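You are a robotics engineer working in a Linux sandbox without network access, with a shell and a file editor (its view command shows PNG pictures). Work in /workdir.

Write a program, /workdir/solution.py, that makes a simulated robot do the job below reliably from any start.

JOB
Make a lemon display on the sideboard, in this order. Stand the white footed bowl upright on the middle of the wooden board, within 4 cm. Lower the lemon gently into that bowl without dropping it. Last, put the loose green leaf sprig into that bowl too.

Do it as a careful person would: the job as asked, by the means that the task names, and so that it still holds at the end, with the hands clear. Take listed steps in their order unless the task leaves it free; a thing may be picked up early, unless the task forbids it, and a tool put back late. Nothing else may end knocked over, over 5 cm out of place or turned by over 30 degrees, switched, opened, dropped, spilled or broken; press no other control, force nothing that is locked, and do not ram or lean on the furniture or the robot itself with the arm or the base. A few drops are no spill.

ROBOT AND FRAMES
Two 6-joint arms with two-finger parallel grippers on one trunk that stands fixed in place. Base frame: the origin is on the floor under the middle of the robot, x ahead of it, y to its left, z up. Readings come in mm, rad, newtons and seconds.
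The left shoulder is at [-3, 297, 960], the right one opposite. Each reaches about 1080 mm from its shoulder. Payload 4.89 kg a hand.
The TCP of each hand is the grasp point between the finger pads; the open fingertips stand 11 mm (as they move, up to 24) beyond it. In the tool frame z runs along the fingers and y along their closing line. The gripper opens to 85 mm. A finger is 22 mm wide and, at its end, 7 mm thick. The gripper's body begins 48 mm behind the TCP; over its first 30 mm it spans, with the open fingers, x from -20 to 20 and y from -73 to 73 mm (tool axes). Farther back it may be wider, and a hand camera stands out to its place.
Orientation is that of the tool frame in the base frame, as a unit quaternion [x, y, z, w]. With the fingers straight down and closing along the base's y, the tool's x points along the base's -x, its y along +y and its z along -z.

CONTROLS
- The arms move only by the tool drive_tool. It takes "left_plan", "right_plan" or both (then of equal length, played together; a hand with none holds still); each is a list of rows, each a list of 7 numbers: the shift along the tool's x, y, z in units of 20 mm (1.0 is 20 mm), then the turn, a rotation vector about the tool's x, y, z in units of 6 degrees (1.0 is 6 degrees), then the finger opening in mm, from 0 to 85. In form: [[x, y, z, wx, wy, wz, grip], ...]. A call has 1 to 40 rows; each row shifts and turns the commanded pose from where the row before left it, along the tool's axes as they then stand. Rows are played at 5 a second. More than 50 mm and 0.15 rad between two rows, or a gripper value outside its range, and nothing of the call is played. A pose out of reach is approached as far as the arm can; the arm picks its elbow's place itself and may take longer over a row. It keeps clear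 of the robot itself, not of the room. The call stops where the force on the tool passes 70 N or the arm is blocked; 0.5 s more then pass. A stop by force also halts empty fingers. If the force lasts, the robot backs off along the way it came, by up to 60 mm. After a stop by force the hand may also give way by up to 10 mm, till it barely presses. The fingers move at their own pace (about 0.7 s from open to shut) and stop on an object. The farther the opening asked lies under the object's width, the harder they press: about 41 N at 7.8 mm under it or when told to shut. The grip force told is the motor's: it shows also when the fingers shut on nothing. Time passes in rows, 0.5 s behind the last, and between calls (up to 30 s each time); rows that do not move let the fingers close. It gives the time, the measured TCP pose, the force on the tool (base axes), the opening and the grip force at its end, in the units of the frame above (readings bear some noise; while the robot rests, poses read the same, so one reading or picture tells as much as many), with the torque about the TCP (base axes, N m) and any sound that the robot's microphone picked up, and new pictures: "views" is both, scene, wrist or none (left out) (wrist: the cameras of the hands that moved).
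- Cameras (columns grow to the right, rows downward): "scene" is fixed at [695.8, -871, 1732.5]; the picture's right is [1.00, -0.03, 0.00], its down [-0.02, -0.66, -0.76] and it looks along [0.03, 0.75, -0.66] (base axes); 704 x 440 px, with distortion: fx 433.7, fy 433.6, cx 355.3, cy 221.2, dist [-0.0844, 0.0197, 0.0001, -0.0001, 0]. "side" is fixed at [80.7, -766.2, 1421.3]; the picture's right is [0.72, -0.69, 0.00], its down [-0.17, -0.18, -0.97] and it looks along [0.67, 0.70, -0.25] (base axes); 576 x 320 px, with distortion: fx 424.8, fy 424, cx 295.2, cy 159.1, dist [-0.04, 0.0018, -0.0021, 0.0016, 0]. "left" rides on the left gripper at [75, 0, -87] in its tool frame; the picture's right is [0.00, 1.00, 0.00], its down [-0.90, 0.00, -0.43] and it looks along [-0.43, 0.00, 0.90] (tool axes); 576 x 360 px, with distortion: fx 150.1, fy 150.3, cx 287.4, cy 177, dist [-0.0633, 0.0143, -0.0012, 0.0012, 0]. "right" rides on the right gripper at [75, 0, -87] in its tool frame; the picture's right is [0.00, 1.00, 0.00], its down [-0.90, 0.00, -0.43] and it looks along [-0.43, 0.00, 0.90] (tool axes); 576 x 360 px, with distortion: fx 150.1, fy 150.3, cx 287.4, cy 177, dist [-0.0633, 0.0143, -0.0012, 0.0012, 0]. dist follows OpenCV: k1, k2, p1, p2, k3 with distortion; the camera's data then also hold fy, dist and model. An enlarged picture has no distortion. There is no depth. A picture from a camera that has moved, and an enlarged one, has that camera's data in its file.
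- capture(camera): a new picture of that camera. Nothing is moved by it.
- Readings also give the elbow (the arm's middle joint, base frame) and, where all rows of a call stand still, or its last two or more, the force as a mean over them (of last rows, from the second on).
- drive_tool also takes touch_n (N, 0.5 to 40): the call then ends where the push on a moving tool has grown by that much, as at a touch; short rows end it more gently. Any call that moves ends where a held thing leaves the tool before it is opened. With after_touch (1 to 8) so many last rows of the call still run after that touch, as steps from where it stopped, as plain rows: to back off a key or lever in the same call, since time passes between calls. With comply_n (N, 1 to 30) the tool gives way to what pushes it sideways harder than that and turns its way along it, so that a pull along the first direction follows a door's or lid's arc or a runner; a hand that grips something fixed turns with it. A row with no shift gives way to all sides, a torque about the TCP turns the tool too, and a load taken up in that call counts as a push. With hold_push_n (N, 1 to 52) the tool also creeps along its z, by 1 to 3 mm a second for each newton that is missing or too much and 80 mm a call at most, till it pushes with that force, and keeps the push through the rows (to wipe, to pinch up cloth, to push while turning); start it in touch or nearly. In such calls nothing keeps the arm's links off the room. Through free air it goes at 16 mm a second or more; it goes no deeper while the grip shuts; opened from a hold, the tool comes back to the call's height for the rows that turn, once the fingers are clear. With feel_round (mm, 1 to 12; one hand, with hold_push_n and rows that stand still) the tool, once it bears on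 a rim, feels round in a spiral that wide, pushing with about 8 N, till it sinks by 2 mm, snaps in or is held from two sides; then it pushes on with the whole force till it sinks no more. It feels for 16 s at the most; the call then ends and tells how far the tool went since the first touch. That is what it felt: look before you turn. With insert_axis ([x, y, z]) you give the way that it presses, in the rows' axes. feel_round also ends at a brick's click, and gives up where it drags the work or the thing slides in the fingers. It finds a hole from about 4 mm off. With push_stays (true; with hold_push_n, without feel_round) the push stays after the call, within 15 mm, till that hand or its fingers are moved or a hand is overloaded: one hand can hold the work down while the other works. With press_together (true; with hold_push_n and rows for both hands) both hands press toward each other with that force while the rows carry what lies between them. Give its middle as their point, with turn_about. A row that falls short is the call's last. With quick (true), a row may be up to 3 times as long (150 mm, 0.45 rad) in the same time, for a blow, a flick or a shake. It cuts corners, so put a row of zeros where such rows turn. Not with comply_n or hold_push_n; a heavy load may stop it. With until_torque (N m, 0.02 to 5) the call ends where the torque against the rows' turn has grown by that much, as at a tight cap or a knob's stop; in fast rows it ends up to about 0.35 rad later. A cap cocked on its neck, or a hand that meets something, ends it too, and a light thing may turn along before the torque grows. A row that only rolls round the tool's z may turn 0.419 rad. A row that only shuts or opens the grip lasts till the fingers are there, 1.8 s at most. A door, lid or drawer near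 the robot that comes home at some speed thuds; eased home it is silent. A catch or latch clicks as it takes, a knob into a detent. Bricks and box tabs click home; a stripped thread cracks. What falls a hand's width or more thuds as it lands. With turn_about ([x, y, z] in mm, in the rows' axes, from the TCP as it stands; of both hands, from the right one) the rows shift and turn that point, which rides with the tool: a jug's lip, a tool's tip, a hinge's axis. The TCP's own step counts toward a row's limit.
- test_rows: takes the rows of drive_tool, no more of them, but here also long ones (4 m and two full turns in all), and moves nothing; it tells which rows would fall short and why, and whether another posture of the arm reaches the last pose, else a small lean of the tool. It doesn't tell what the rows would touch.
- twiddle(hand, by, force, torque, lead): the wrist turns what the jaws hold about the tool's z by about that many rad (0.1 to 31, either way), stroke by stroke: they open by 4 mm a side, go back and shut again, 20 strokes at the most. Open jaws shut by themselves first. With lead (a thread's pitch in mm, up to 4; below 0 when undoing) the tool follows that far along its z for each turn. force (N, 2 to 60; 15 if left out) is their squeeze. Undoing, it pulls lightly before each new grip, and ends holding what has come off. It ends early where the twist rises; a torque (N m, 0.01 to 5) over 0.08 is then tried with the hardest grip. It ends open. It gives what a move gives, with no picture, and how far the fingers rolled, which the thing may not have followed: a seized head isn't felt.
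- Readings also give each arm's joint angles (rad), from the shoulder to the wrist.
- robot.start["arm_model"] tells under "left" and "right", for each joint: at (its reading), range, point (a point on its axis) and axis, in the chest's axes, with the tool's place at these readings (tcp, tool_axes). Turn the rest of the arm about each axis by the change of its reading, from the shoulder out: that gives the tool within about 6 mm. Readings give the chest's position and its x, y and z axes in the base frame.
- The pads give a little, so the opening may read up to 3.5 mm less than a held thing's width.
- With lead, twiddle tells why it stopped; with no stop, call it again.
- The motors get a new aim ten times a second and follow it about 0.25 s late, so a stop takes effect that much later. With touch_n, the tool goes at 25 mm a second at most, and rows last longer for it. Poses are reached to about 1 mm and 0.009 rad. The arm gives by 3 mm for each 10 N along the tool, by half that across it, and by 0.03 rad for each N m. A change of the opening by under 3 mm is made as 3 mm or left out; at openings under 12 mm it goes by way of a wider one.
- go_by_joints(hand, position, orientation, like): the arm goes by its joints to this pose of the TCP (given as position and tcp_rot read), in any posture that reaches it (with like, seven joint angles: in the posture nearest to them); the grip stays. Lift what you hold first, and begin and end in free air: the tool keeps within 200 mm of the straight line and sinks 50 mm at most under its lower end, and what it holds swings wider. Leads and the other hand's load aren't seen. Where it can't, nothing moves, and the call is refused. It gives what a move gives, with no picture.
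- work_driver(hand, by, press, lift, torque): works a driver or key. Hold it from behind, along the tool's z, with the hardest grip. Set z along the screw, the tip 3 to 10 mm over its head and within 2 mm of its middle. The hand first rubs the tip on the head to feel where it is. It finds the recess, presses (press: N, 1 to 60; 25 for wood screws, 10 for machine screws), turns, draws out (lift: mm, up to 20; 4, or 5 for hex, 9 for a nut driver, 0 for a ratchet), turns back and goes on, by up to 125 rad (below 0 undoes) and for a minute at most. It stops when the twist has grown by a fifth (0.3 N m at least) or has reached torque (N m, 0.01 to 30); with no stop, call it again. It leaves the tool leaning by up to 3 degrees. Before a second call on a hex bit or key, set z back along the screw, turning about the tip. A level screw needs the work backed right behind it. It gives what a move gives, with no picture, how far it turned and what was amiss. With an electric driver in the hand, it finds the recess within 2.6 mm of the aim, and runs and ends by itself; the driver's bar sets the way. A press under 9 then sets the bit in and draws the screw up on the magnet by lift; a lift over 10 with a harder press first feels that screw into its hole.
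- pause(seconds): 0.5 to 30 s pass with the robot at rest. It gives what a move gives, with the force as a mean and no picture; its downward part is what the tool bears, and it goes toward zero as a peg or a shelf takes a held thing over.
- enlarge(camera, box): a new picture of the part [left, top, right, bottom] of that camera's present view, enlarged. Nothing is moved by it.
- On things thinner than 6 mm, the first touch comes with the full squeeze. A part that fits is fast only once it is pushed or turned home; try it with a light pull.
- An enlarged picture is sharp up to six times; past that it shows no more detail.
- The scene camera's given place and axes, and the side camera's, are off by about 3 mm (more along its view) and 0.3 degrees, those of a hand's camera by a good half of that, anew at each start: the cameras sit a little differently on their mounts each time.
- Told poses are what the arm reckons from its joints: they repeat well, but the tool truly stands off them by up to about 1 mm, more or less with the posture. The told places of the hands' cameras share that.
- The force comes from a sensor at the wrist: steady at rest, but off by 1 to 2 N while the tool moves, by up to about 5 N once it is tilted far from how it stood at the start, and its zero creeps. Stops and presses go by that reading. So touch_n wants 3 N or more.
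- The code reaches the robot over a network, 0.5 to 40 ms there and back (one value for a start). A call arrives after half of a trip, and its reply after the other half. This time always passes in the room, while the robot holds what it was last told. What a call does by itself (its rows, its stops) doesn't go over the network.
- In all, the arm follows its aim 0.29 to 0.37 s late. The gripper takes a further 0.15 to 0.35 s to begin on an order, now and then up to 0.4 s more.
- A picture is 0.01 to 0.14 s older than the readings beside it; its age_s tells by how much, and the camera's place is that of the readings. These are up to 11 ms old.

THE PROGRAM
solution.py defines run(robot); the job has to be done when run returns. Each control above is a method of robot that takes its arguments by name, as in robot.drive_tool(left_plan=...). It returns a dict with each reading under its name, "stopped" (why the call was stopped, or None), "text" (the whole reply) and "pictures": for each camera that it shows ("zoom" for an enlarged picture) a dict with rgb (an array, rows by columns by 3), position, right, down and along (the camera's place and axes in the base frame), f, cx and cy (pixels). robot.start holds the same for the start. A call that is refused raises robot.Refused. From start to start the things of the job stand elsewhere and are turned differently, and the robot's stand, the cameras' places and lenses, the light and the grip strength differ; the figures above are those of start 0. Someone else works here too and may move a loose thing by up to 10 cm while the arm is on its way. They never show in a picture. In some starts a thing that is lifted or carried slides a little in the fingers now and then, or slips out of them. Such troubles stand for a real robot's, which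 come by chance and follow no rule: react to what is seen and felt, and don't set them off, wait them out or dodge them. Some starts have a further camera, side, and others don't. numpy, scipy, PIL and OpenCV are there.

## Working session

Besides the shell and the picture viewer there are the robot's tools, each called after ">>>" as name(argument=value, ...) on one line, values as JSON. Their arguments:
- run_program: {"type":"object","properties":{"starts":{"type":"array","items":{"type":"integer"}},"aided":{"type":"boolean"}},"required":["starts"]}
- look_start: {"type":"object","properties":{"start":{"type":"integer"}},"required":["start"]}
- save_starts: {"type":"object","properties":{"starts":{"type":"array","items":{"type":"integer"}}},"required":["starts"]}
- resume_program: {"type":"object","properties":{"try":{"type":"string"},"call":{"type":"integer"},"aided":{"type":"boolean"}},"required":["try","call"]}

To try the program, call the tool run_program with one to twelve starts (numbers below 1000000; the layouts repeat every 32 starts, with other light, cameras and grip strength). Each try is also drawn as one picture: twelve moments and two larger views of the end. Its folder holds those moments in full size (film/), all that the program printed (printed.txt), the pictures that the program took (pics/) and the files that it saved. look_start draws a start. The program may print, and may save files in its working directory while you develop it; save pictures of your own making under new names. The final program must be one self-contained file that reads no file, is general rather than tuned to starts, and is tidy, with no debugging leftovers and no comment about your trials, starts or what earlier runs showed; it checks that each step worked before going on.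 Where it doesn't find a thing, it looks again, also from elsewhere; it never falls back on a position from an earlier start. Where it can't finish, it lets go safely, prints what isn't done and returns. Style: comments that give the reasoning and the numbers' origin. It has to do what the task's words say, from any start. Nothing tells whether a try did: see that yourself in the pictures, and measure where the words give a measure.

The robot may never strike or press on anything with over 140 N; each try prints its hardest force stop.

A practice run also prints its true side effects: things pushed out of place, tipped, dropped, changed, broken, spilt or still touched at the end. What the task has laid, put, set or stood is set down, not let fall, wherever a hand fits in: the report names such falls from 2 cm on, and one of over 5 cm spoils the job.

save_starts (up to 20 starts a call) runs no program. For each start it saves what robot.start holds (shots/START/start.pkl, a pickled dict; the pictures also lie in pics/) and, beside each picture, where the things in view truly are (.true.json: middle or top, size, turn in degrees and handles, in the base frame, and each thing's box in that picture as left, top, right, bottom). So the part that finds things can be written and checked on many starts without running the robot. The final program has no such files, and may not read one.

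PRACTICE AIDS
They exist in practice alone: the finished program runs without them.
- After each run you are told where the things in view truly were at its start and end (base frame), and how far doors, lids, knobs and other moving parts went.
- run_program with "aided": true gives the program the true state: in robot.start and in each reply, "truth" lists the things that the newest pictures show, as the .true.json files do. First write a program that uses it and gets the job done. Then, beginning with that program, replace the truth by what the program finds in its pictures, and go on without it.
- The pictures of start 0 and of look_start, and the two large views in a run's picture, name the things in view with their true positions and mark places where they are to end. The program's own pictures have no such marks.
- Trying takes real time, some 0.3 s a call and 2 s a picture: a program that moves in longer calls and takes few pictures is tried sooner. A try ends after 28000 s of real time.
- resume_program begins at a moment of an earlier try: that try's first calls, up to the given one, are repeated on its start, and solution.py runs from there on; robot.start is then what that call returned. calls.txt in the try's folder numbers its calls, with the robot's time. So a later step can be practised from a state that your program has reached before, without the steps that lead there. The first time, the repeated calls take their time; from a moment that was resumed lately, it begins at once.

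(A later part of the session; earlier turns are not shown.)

View /workdir/m2.png

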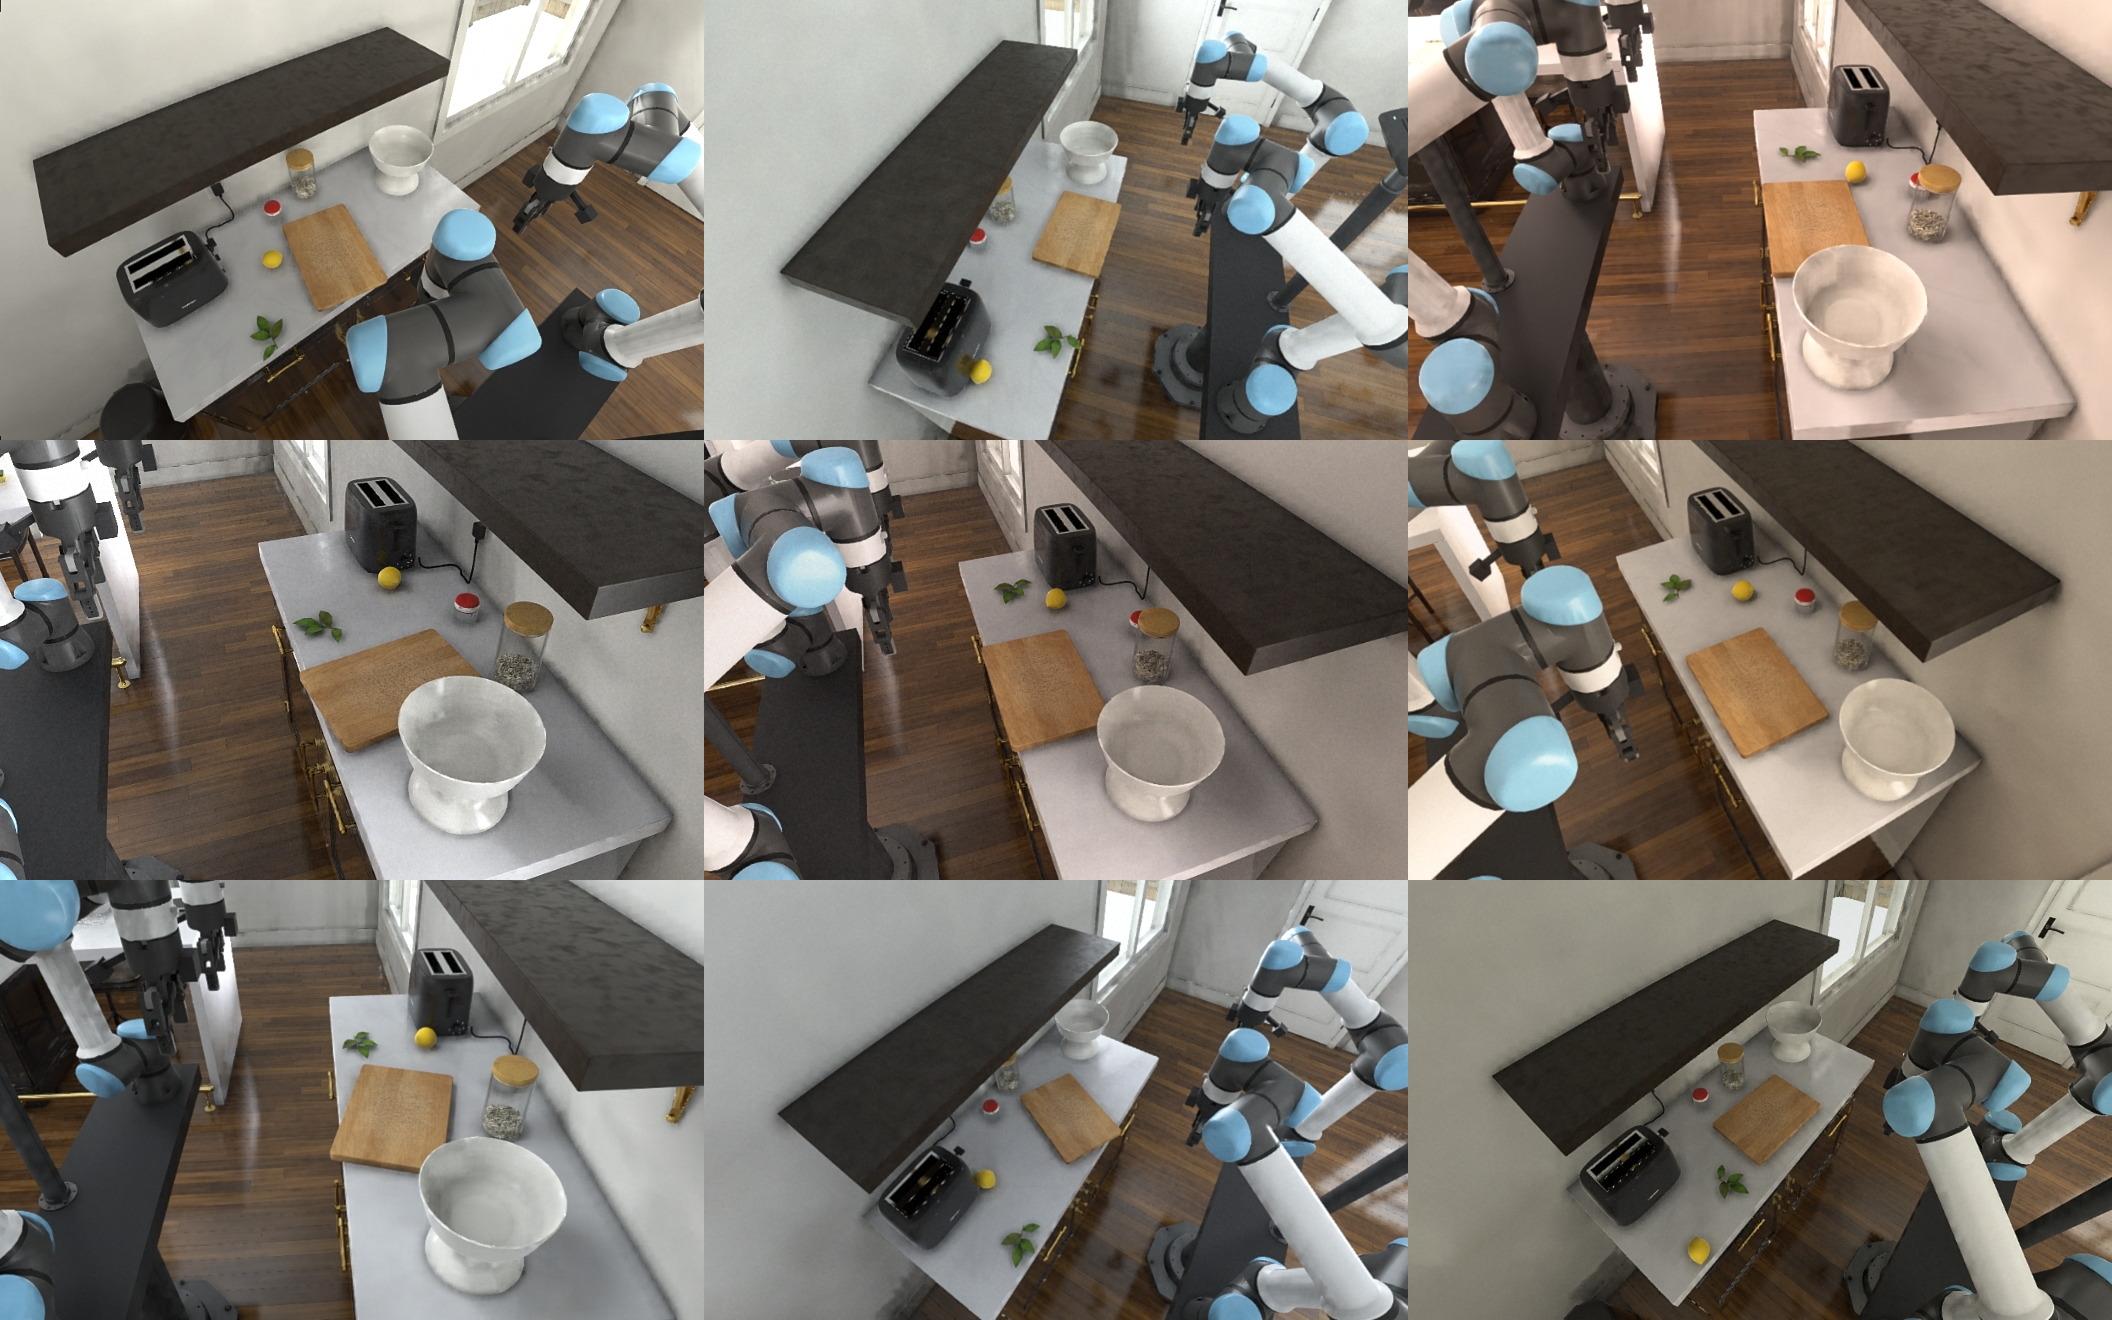

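View /workdir/m3.png

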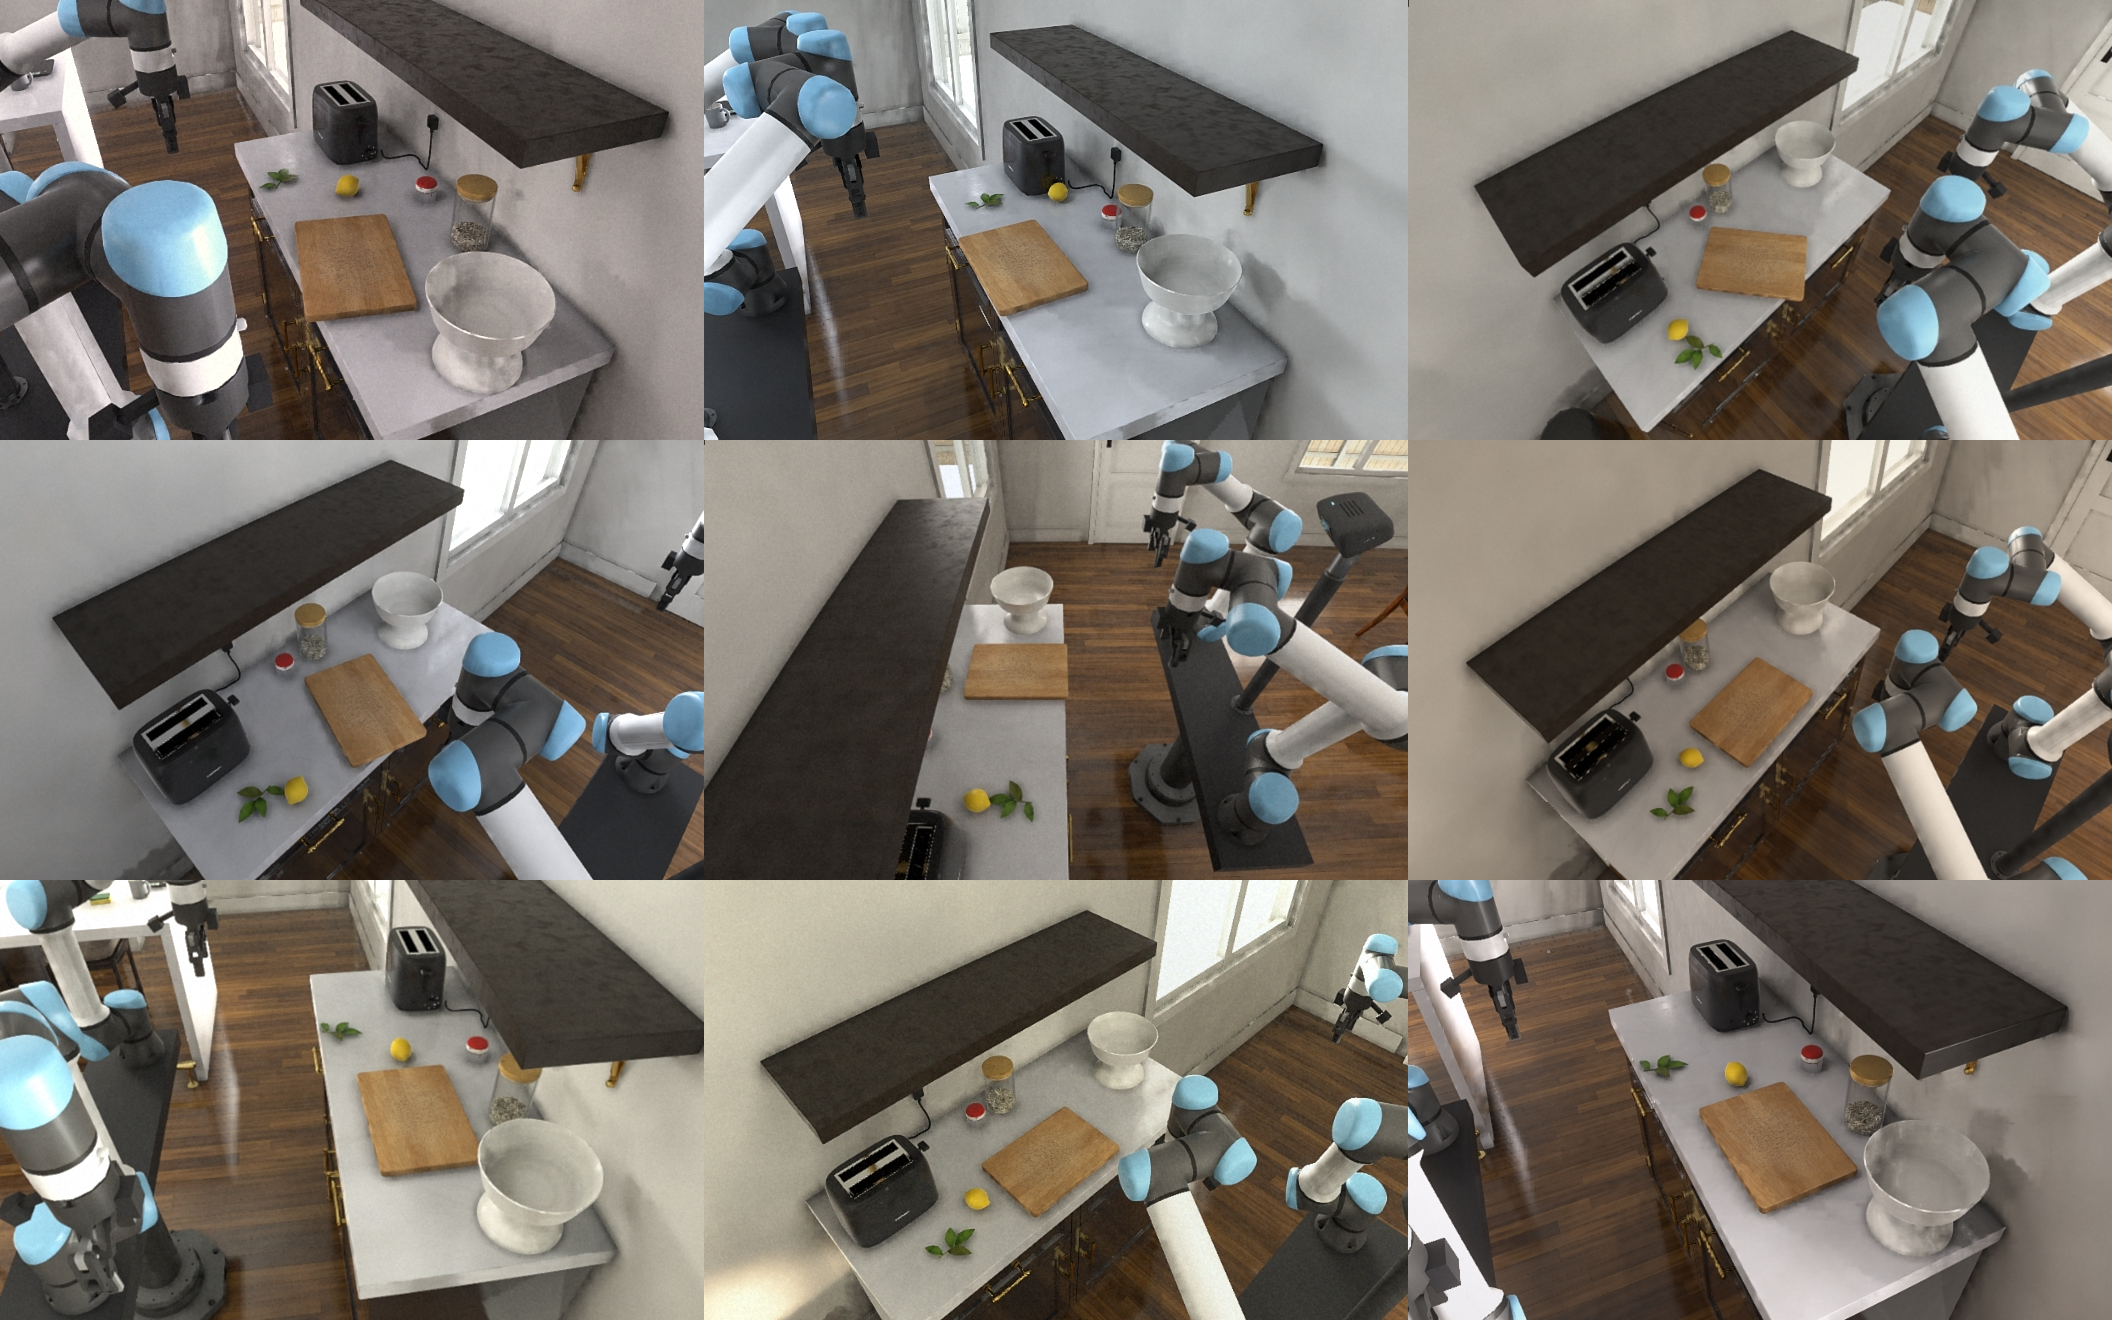

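View /workdir/ms.png

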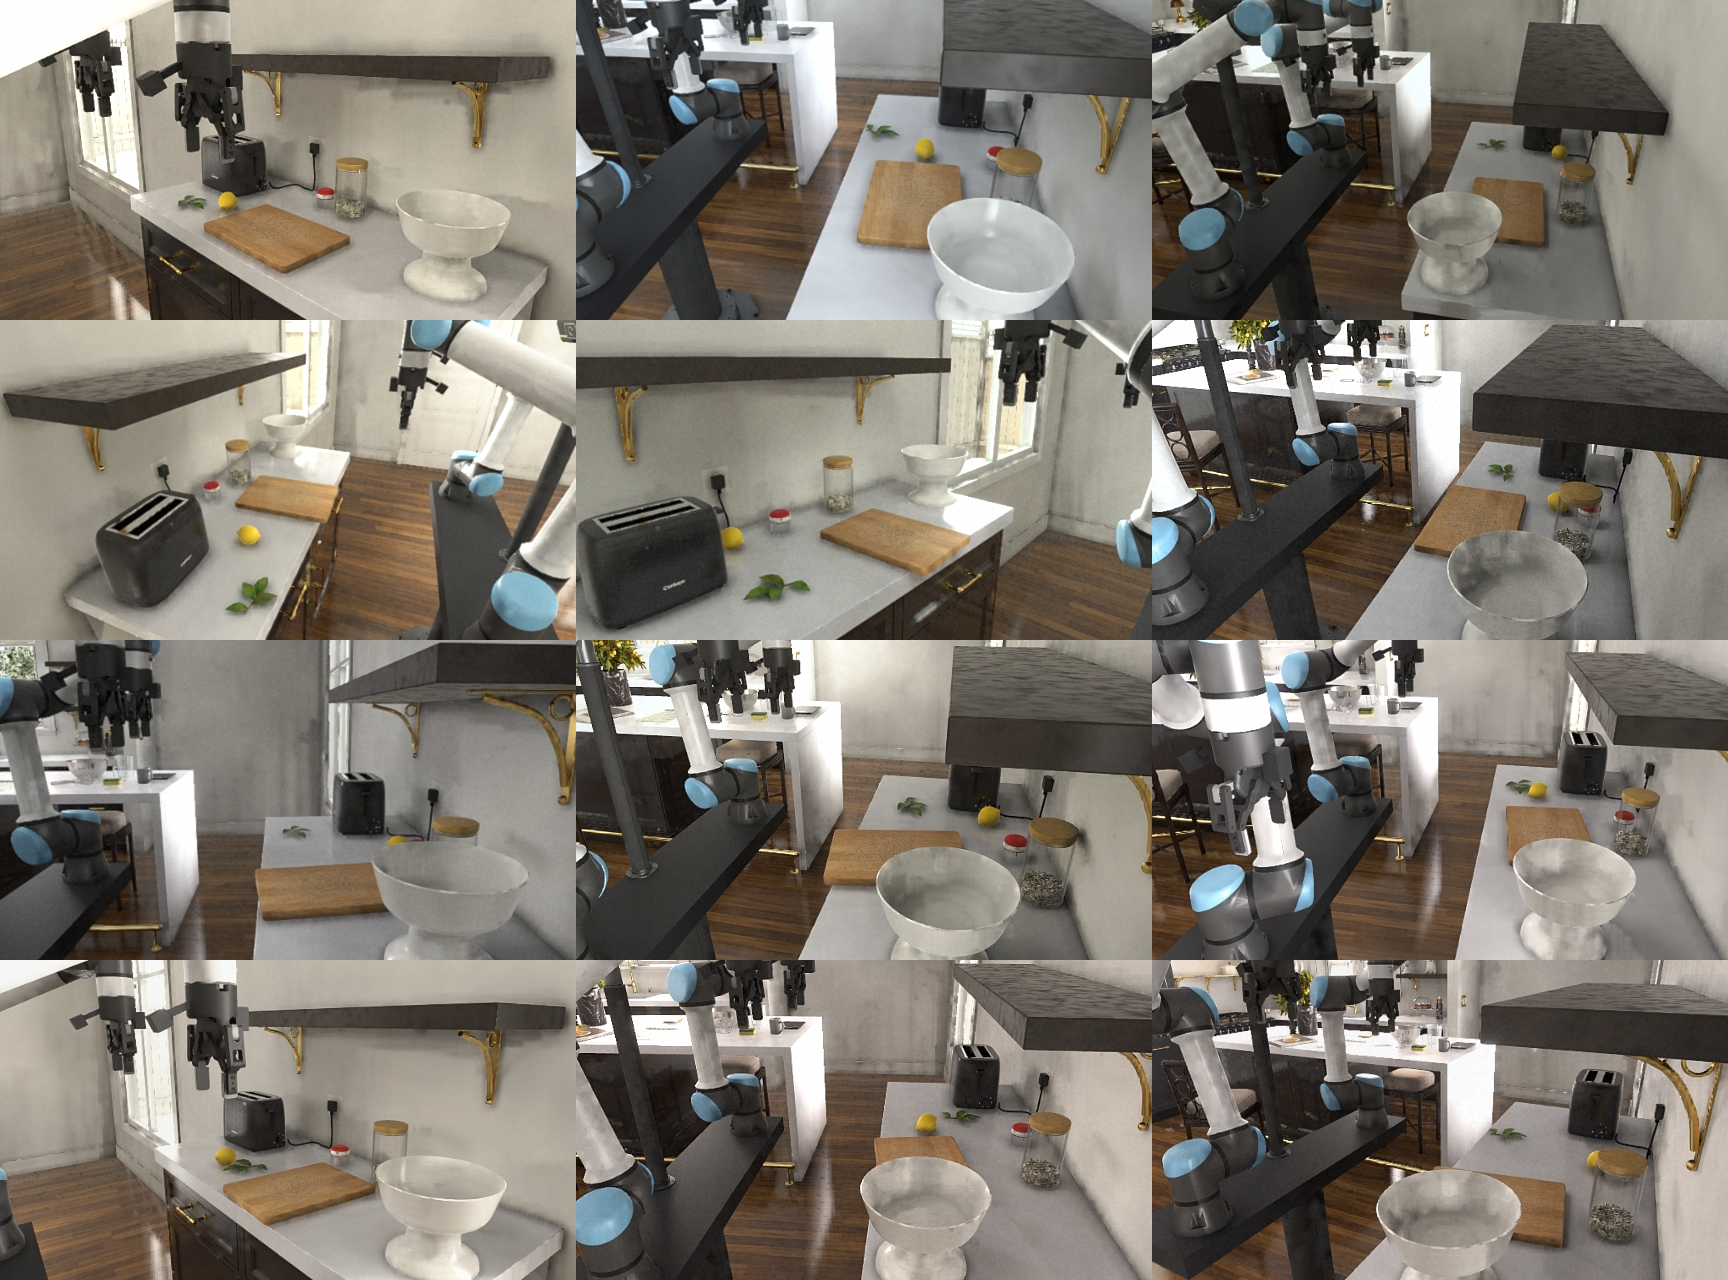

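```bash
mkdir -p /workdir/dev; cd /workdir/dev; cat > base.py <<'E'
import numpy as np, cv2, pickle, json
from scipy.spatial.transform import Rotation as Rot

def unit(v):
    v=np.asarray(v,float); return v/np.linalg.norm(v)
def frame(az,tilt,roll=0.):
    """tool z leans by tilt (deg) from straight down toward azimuth az; camera on the upper/outer side for roll=0"""
    R=Rot.from_euler('z',az,degrees=True)*Rot.from_euler('y',-tilt,degrees=True)*Rot.from_matrix(np.diag([-1.,1,-1]))*Rot.from_euler('z',roll,degrees=True)
    return R
def project(c,P):
    P=np.asarray(P,float)-c['position']
    z=P@c['along']; x=P@c['right']/z; y=P@c['down']/z
    d=c.get('dist')
    if d is not None:
        r2=x*x+y*y; k=1+d[0]*r2+d[1]*r2*r2+d[4]*r2**3
        x,y=x*k+2*d[2]*x*y+d[3]*(r2+2*x*x), y*k+d[2]*(r2+2*y*y)+2*d[3]*x*y
    return np.stack([c['cx']+c['f']*x,c['cy']+c.get('fy',c['f'])*y],-1)
def rays(c,uv):
    uv=np.asarray(uv,float).reshape(-1,1,2)
    K=np.array([[c['f'],0,c['cx']],[0,c.get('fy',c['f']),c['cy']],[0,0,1]])
    d=np.asarray(c.get('dist',np.zeros(5)),float)
    p=cv2.undistortPointsIter(uv,K,d,None,None,(3,50,1e-8)).reshape(-1,2)
    r=p[:,:1]*c['right']+p[:,1:]*c['down']+c['along']
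    return r/np.linalg.norm(r,axis=1,keepdims=True)
def onplane(c,uv,z):
    r=rays(c,uv); return c['position']+r*((z-c['position'][2])/r[:,2:])
def tri(obs):
    A=np.zeros((3,3));b=np.zeros(3)
    for c,uv in obs:
        r=rays(c,uv)[0];M=np.eye(3)-np.outer(r,r);A+=M;b+=M@c['position']
    return np.linalg.solve(A,b)
class H:
    def __init__(s,robot):
        s.r=robot; s.last=robot.start
        s.grip={h:robot.start[h+'_gripper_width'] for h in('left','right')}
    def pose(s,h):
        return np.array(s.last[h+'_position'],float),Rot.from_quat(s.last[h+'_tcp_rot'])
    def rows(s,h,way,step=45,turn=.14,grip=None,n=None):
        p,R=s.pose(h); out=[]
        g=s.grip[h] if grip is None else grip
        for q,Q in way:
            q=np.asarray(q,float); Q=R if Q is None else Q
            rv=(R.inv()*Q).as_rotvec()
            k=max(1,int(np.ceil(max(np.linalg.norm(q-p)/step,np.linalg.norm(rv)/turn))))
            for i in range(k):
                d=R.inv().apply((q-p)/(k-i)); p=p+(q-p)/(k-i); R=R*Rot.from_rotvec(rv/k)
                out.append([*(d/20),*(np.degrees(rv/k)/6),g])
        return [[float(x) for x in r] for r in out]
    def go(s,h,way,step=45,turn=.14,grip=None,**kw):
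        if grip is not None: s.grip[h]=grip
        rows=s.rows(h,way,step,turn)
        for i in range(0,len(rows),40):
            s.last=s.r.drive_tool(**{h+'_plan':rows[i:i+40]},**kw)
            if s.last['stopped']: print('STOP',s.last['stopped']);break
        s.show(h,way[-1][0])
        return s.last
    def show(s,h,t=None):
        l=s.last
        print('t',l['time'],h,l[h+'_position'],'err',None if t is None else np.round(np.array(l[h+'_position'])-t,1),'F',l[h+'_ft_force'],'M',l[h+'_moment'],'w',l[h+'_gripper_width'],l[h+'_finger_force'],'q',l[h+'_joint angles'])
    def hold(s,h,g,n=1,**kw):
        s.grip[h]=g
        s.last=s.r.drive_tool(**{h+'_plan':[[0,0,0,0,0,0,g]]*n},**kw); s.show(h); return s.last
def save(name,pic):
    pickle.dump(pic,open(name+'.pkl','wb'))
    cv2.imwrite(name+'.png',pic['rgb'][...,::-1])
E
cat > e1.py <<'E'
def run(robot):
    m=H(robot)
    T={t['name']:t for t in robot.start['truth']}
    print(robot.start['truth'])
    b=np.array(T['footed bowl']['centre'])
    print(robot.test_rows(right_plan=m.rows('right',[([600,-369,1000],frame(0,70,180))],step=1000,turn=3))['text'])
    print(robot.test_rows(right_plan=m.rows('right',[([600,-369,1000],frame(0,70,0))],step=1000,turn=3))['text'])
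    r=m.go('right',[([480,-369,1200],frame(0,50,0))],views='both')
    print(r['text'])
    r=m.go('right',[([650,-369,1130],frame(0,65,0))],views='wrist')
    save('a',r['pictures']['right'])
    r=robot.enlarge(camera='right',box=[190,100,390,300]); print(r['text']); save('az',r['pictures']['zoom'])
    r=m.go('left',[([550,300,1200],frame(0,40,0))],views='both')
    save('b',r['pictures']['left'])
    r=robot.enlarge(camera='side',box=[390,180,520,310]); save('bz',r['pictures']['zoom']);print({k:v for k,v in r['pictures']['zoom'].items() if k!='rgb'},r['pictures']['zoom']['rgb'].shape)
    r=robot.enlarge(camera='scene',box=[330,120,410,180]); save('cz',r['pictures']['zoom'])
E
cat base.py e1.py > ../solution.py
```

```text
(no output)
```

>>> run_program(starts=[0], aided=true)

```text
start 0: the program ran to its end; ended at 6 s after 8 calls; force stops 0; side effects: none; picture: runs/003_start0/film.png
truly, at the start (base frame, mm): footed bowl middle [938.0, -369.0, 1005.0], turned -66.0 degrees; chopping board top [810.0, 83.0, 936.0], turned 90.0 degrees; lemon middle [837.0, 349.0, 943.0], turned 103.0 degrees; leaf sprig middle [772.0, 475.0, 921.0], turned -91.0 degrees
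truly, at the end (base frame, mm): footed bowl middle [938.0, -369.0, 1005.0], turned -66.0 degrees; chopping board top [810.0, 83.0, 936.0], turned 90.0 degrees; lemon middle [837.0, 349.0, 943.0], turned 103.0 degrees; leaf sprig middle [772.0, 475.0, 921.0], turned -91.0 degrees; wooden board middle [810.0, 83.0, 925.0], turned 90.0 degrees
[{'name': 'footed bowl', 'centre': [938.0, -369.0, 1005.0], 'size': [240.0, 234.0, 181.0], 'yaw': -66.0, 'tilt': 0, 'foot_top_z': [914.0, 1095.0]}, {'name': 'chopping board', 'top': [810.0, 83.0, 936.0], 'size': [331.0, 225.0], 'yaw': 90.0}, {'name': 'lemon', 'centre': [837.0, 349.0, 943.0], 'size': [62.0, 64.0, 80.0], 'yaw': 103.0, 'tilt': 96, 'foot_top_z': [897.0, 988.0]}, {'name': 'leaf sprig', 'centre': [772.0, 475.0, 921.0], 'size': [139.0, 108.0, 19.0], 'yaw': -91.0, 'tilt': 5, 'foot_top_z': [905.0, 937.0]}]
every row is in reach
every row is in reach
t 2.1 right [480.6, -368.6, 1200.1] err [0.6 0.4 0.1] F [-1.6, -0.2, -1.1] M [0.05, -0.32, 0.03] w 85.0 0.0 q [-0.377, -0.654, 0.0, 2.262, 2.44, 1.285, -0.255]
time: 2.1
left_position: [371.9, 109.8, 1315.7]
left_tcp_rot: [0.001, 1.0, 0.0, 0.0]
left_ft_force: [0.0, -0.5, 0.2]
left_moment: [0.05, -0.01, 0.0]
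left_gripper_width: 85.0
left_finger_force: 0.1
left_joint angles: [0.473, -0.075, 0.0, 1.185, 1.11, 1.571, 0.471]
left_elbow: [28.0, 428.0, 1383.9]
right_position: [480.6, -368.6, 1200.1]
right_tcp_rot: [-0.002, 0.907, 0.0, 0.421]
right_ft_force: [-1.6, -0.2, -1.1]
right_moment: [0.05, -0.32, 0.03]
right_gripper_width: 85.0
right_finger_force: 0.0
right_joint angles: [-0.377, -0.654, 0.0, 2.262, 2.44, 1.285, -0.255]
right_elbow: [-178.0, -318.0, 1297.0]
right joints allow a turn about the tool's z of: [3.316, -2.793]
chest position: [-0.3, 0.0, 960.0]
chest axes: [[1.0, -0.0001, 0.0001], [0.0001, 1.0, 0.0], [-0.0001, 0.0, 1.0]]
t 3.9 right [649.5, -370.2, 1130.0] err [-0.5 -1.2  0. ] F [-1.8, -0.5, -1.6] M [0.04, -0.4, 0.06] w 85.0 0.0 q [-0.23, -0.003, 0.0, 2.244, 3.368, 1.365, -0.094]
1.70 times; it has an f, cx and cy of its own
t 6.0 left [549.5, 300.2, 1200.6] err [-0.5  0.2  0.6] F [-0.4, 0.7, 2.6] M [-0.09, 0.17, -0.05] w 85.0 0.1 q [-0.045, -0.33, 0.0, 2.0, 2.361, 1.539, -0.04]
{'position': array([  80.7, -766.2, 1421.3]), 'right': array([ 0.7214, -0.6926,  0.    ]), 'down': array([-0.1701, -0.1771, -0.9694]), 'along': array([ 0.6714,  0.6993, -0.2456]), 'f': 1021.4, 'cx': -100.6, 'cy': -50.6, 'age_s': 0.113} (320, 576, 3)
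```

```bash
cd /workdir/runs/003_start0; ls . pics film; cat calls.txt | cut -c1-200; python3 -c "
from PIL import Image
import glob
fs=['a.png','az.png','b.png','bz.png','cz.png']
W=Image.new('RGB',(704*2,440*3))
for i,f in enumerate(fs):
    im=Image.open(f);print(im.size);W.paste(im,((i%2)*704,(i//2)*440))
W.save('/workdir/v.png')"
```

```text
.:
a.pkl
a.png
az.pkl
az.png
b.pkl
b.png
bz.pkl
bz.png
calls.txt
cz.pkl
cz.png
film
film.png
pics
printed.txt
solution.py

film:
00_0s.png
01_0s.png
02_2s.png
03_2s.png
04_2s.png
05_2s.png
06_6s.png
07_6s.png
08_6s.png
09_6s.png
10_6s.png
11_6s.png

pics:
000_left.json
000_left.png
000_right.json
000_right.png
000_scene.json
000_scene.png
000_side.json
000_side.png
003_right.json
003_right.png
003_scene.json
003_scene.png
004_right.json
004_right.png
005_zoom.json
005_zoom.png
006_left.json
006_left.png
006_scene.json
006_scene.png
007_zoom.json
007_zoom.png
008_zoom.json
008_zoom.png
1 0.1 s test_rows
2 0.1 s test_rows
3 2.1 s drive_tool
4 3.9 s drive_tool
5 4.0 s enlarge
6 6.0 s drive_tool
7 6.1 s enlarge
8 6.1 s enlarge
(576, 360)
(576, 358)
(576, 360)
(576, 320)
(704, 442)
```

View /workdir/v.png

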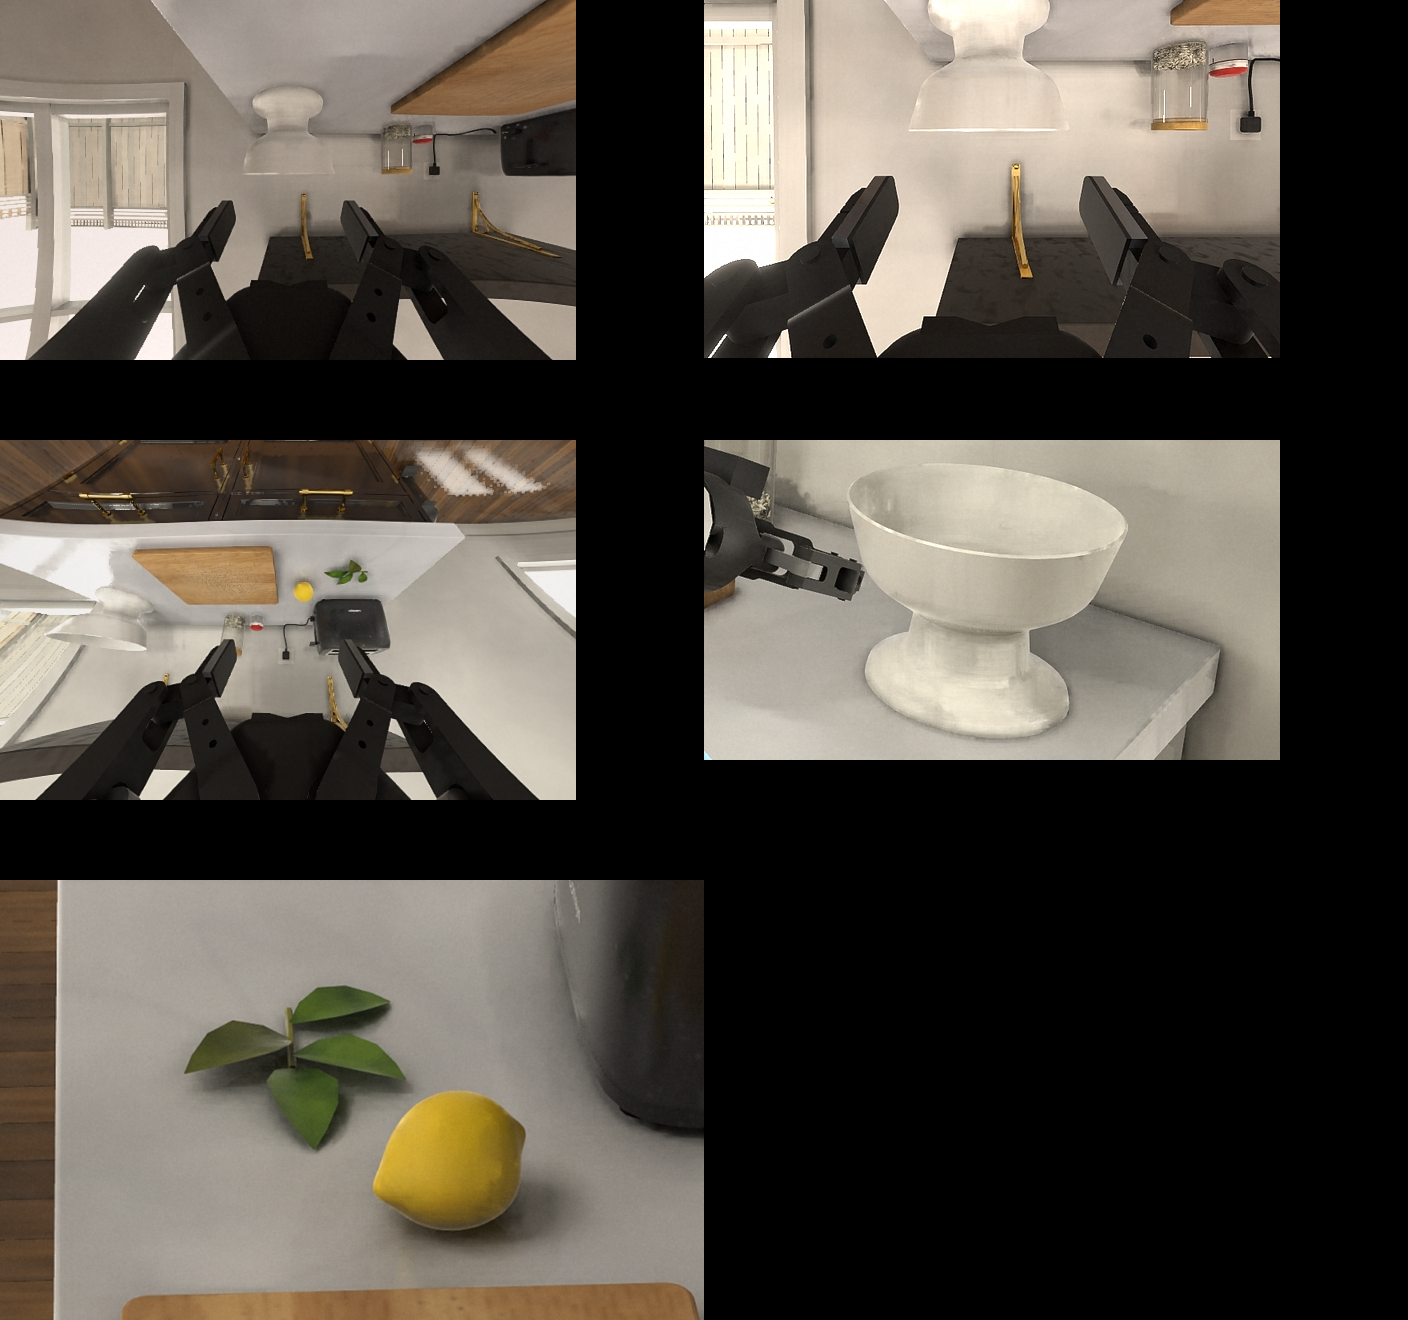

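View /workdir/runs/003_start0/film.png

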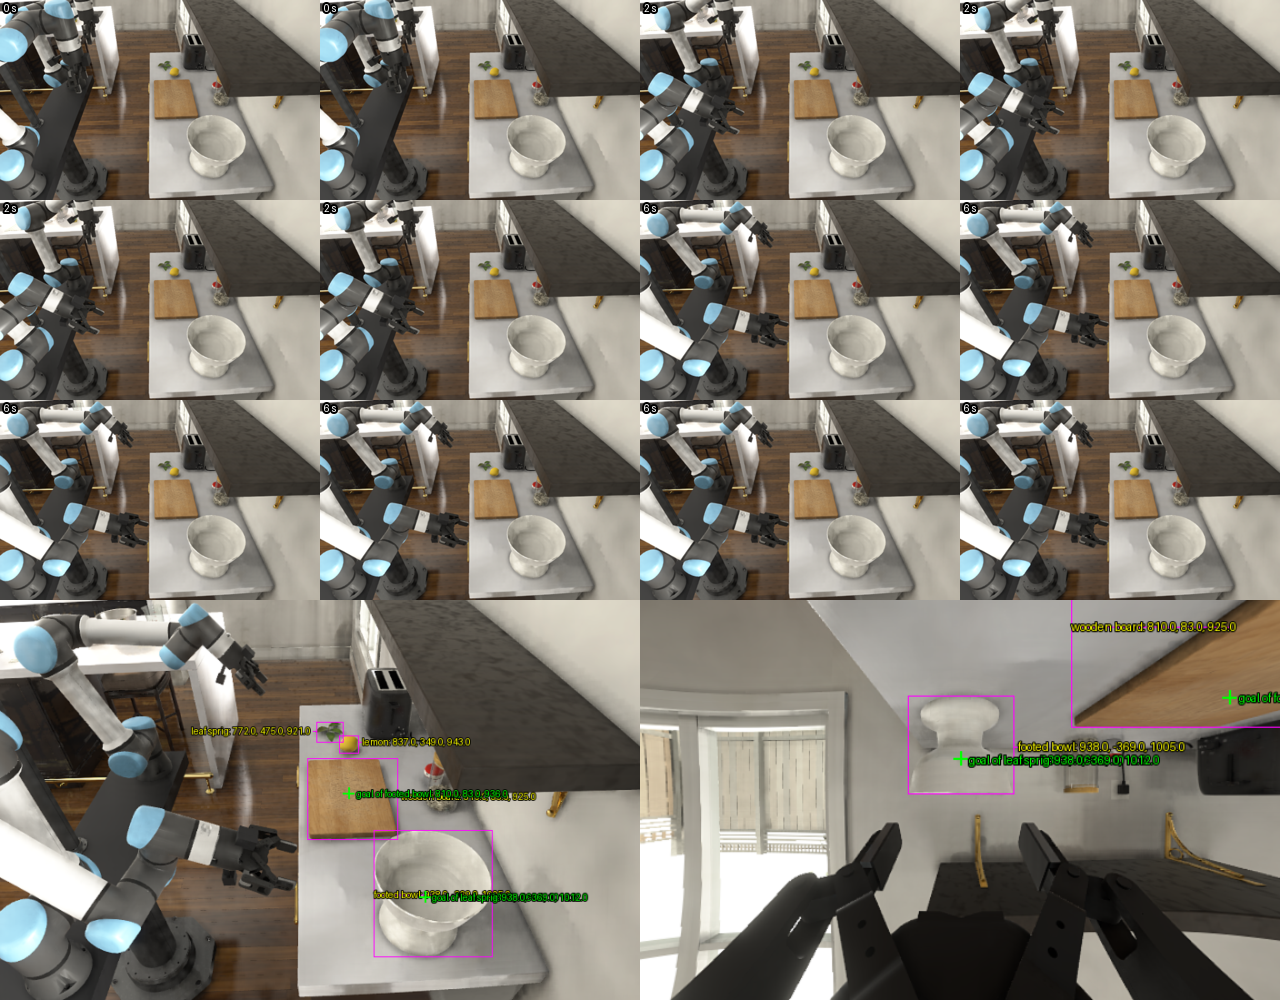

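```bash
cd /workdir/dev; cat > rect.py <<'E'
from base import *
def load(p):
    c=json.load(open(p+'.json')); c={k:(np.array(v) if isinstance(v,list) else v) for k,v in c.items()}
    c['rgb']=cv2.imread(p+'.png')[...,::-1].copy(); return c
def warp(c,o,ex,ey,w,h,s):
    """picture of the plane o+u*ex+v*ey, s mm per px"""
    u,v=np.meshgrid(np.arange(w)*s,np.arange(h)*s)
    P=np.array(o,float)+u[...,None]*np.array(ex,float)+v[...,None]*np.array(ey,float)
    uv=project(c,P).astype(np.float32)
    D=P-c['position']; z=D@c['along']
    bad=(z<=0)|(np.hypot(D@c['right'],D@c['down'])>2.3*z)
    uv[bad]=-5
    return cv2.remap(c['rgb'],uv[...,0],uv[...,1],cv2.INTER_CUBIC)
def grid(im,u0,du,v0,dv,s,step):
    im=im.copy();h,w=im.shape[:2]
    for i in range(w):
        a=u0+du*i*s
        if abs(a/step-round(a/step))<s/step/2-1e-9:
            im[:,i]=(im[:,i]*.6+np.array([255,0,0])*.4); cv2.putText(im,str(int(round(a))),(i+2,12),0,.4,(0,0,255),1)
    for j in range(h):
        a=v0+dv*j*s
        if abs(a/step-round(a/step))<s/step/2-1e-9:
            im[j]=(im[j]*.6+np.array([255,0,0])*.4); cv2.putText(im,str(int(round(a))),(2,j-2),0,.4,(0,0,255),1)
    return im
def out(im,name='/workdir/v.png'): cv2.imwrite(name,np.ascontiguousarray(im[...,::-1]))
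def tile(ims,n):
    h=max(i.shape[0] for i in ims);w=max(i.shape[1] for i in ims)
    W=np.zeros((h*((len(ims)+n-1)//n),w*n,3),np.uint8)
    for k,i in enumerate(ims):
        if i.ndim==2: i=np.dstack([i]*3)
        W[k//n*h:k//n*h+i.shape[0],k%n*w:k%n*w+i.shape[1]]=i
    return W
E
python3 -c "
from rect import *
c=pickle.load(open('../runs/003_start0/az.pkl','rb'));print(c['position'])
im=warp(c,[938,-369+150,1120],[0,-1,0],[0,0,-1],900,700,1/3)
im=cv2.convertScaleAbs(im,alpha=2,beta=-230)
a=grid(im,150,-1,1120-914,-1,1/3,20)
c=pickle.load(open('../runs/003_start0/bz.pkl','rb'))
d=unit((np.array([938,-369,0])-c['position'])*[1,1,0]);e=np.array([d[1],-d[0],0])
im=warp(c,np.array([938,-369,1160])-150*e,e,[0,0,-1],900,900,1/3)
b=grid(im,-150,1,1160-914,-1,1/3,20)
out(tile([a,b],2))
ims=[]
s=pickle.load(open('../shots/0/start.pkl','rb'))
for c in [s['pictures']['scene'],s['pictures']['side'],pickle.load(open('../runs/003_start0/b.pkl','rb')),pickle.load(open('../shots/32/start.pkl','rb'))['pictures']['scene']]:
    im=warp(c,[1300,850,914],[0,-1,0],[-1,0,0],750,360,2)
    ims.append(grid(im,850,-1,1300,-1,2,100))
out(tile(ims,2),'/workdir/v2.png')
"
```

```text
[ 539.6 -368.8 1098.1]
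```

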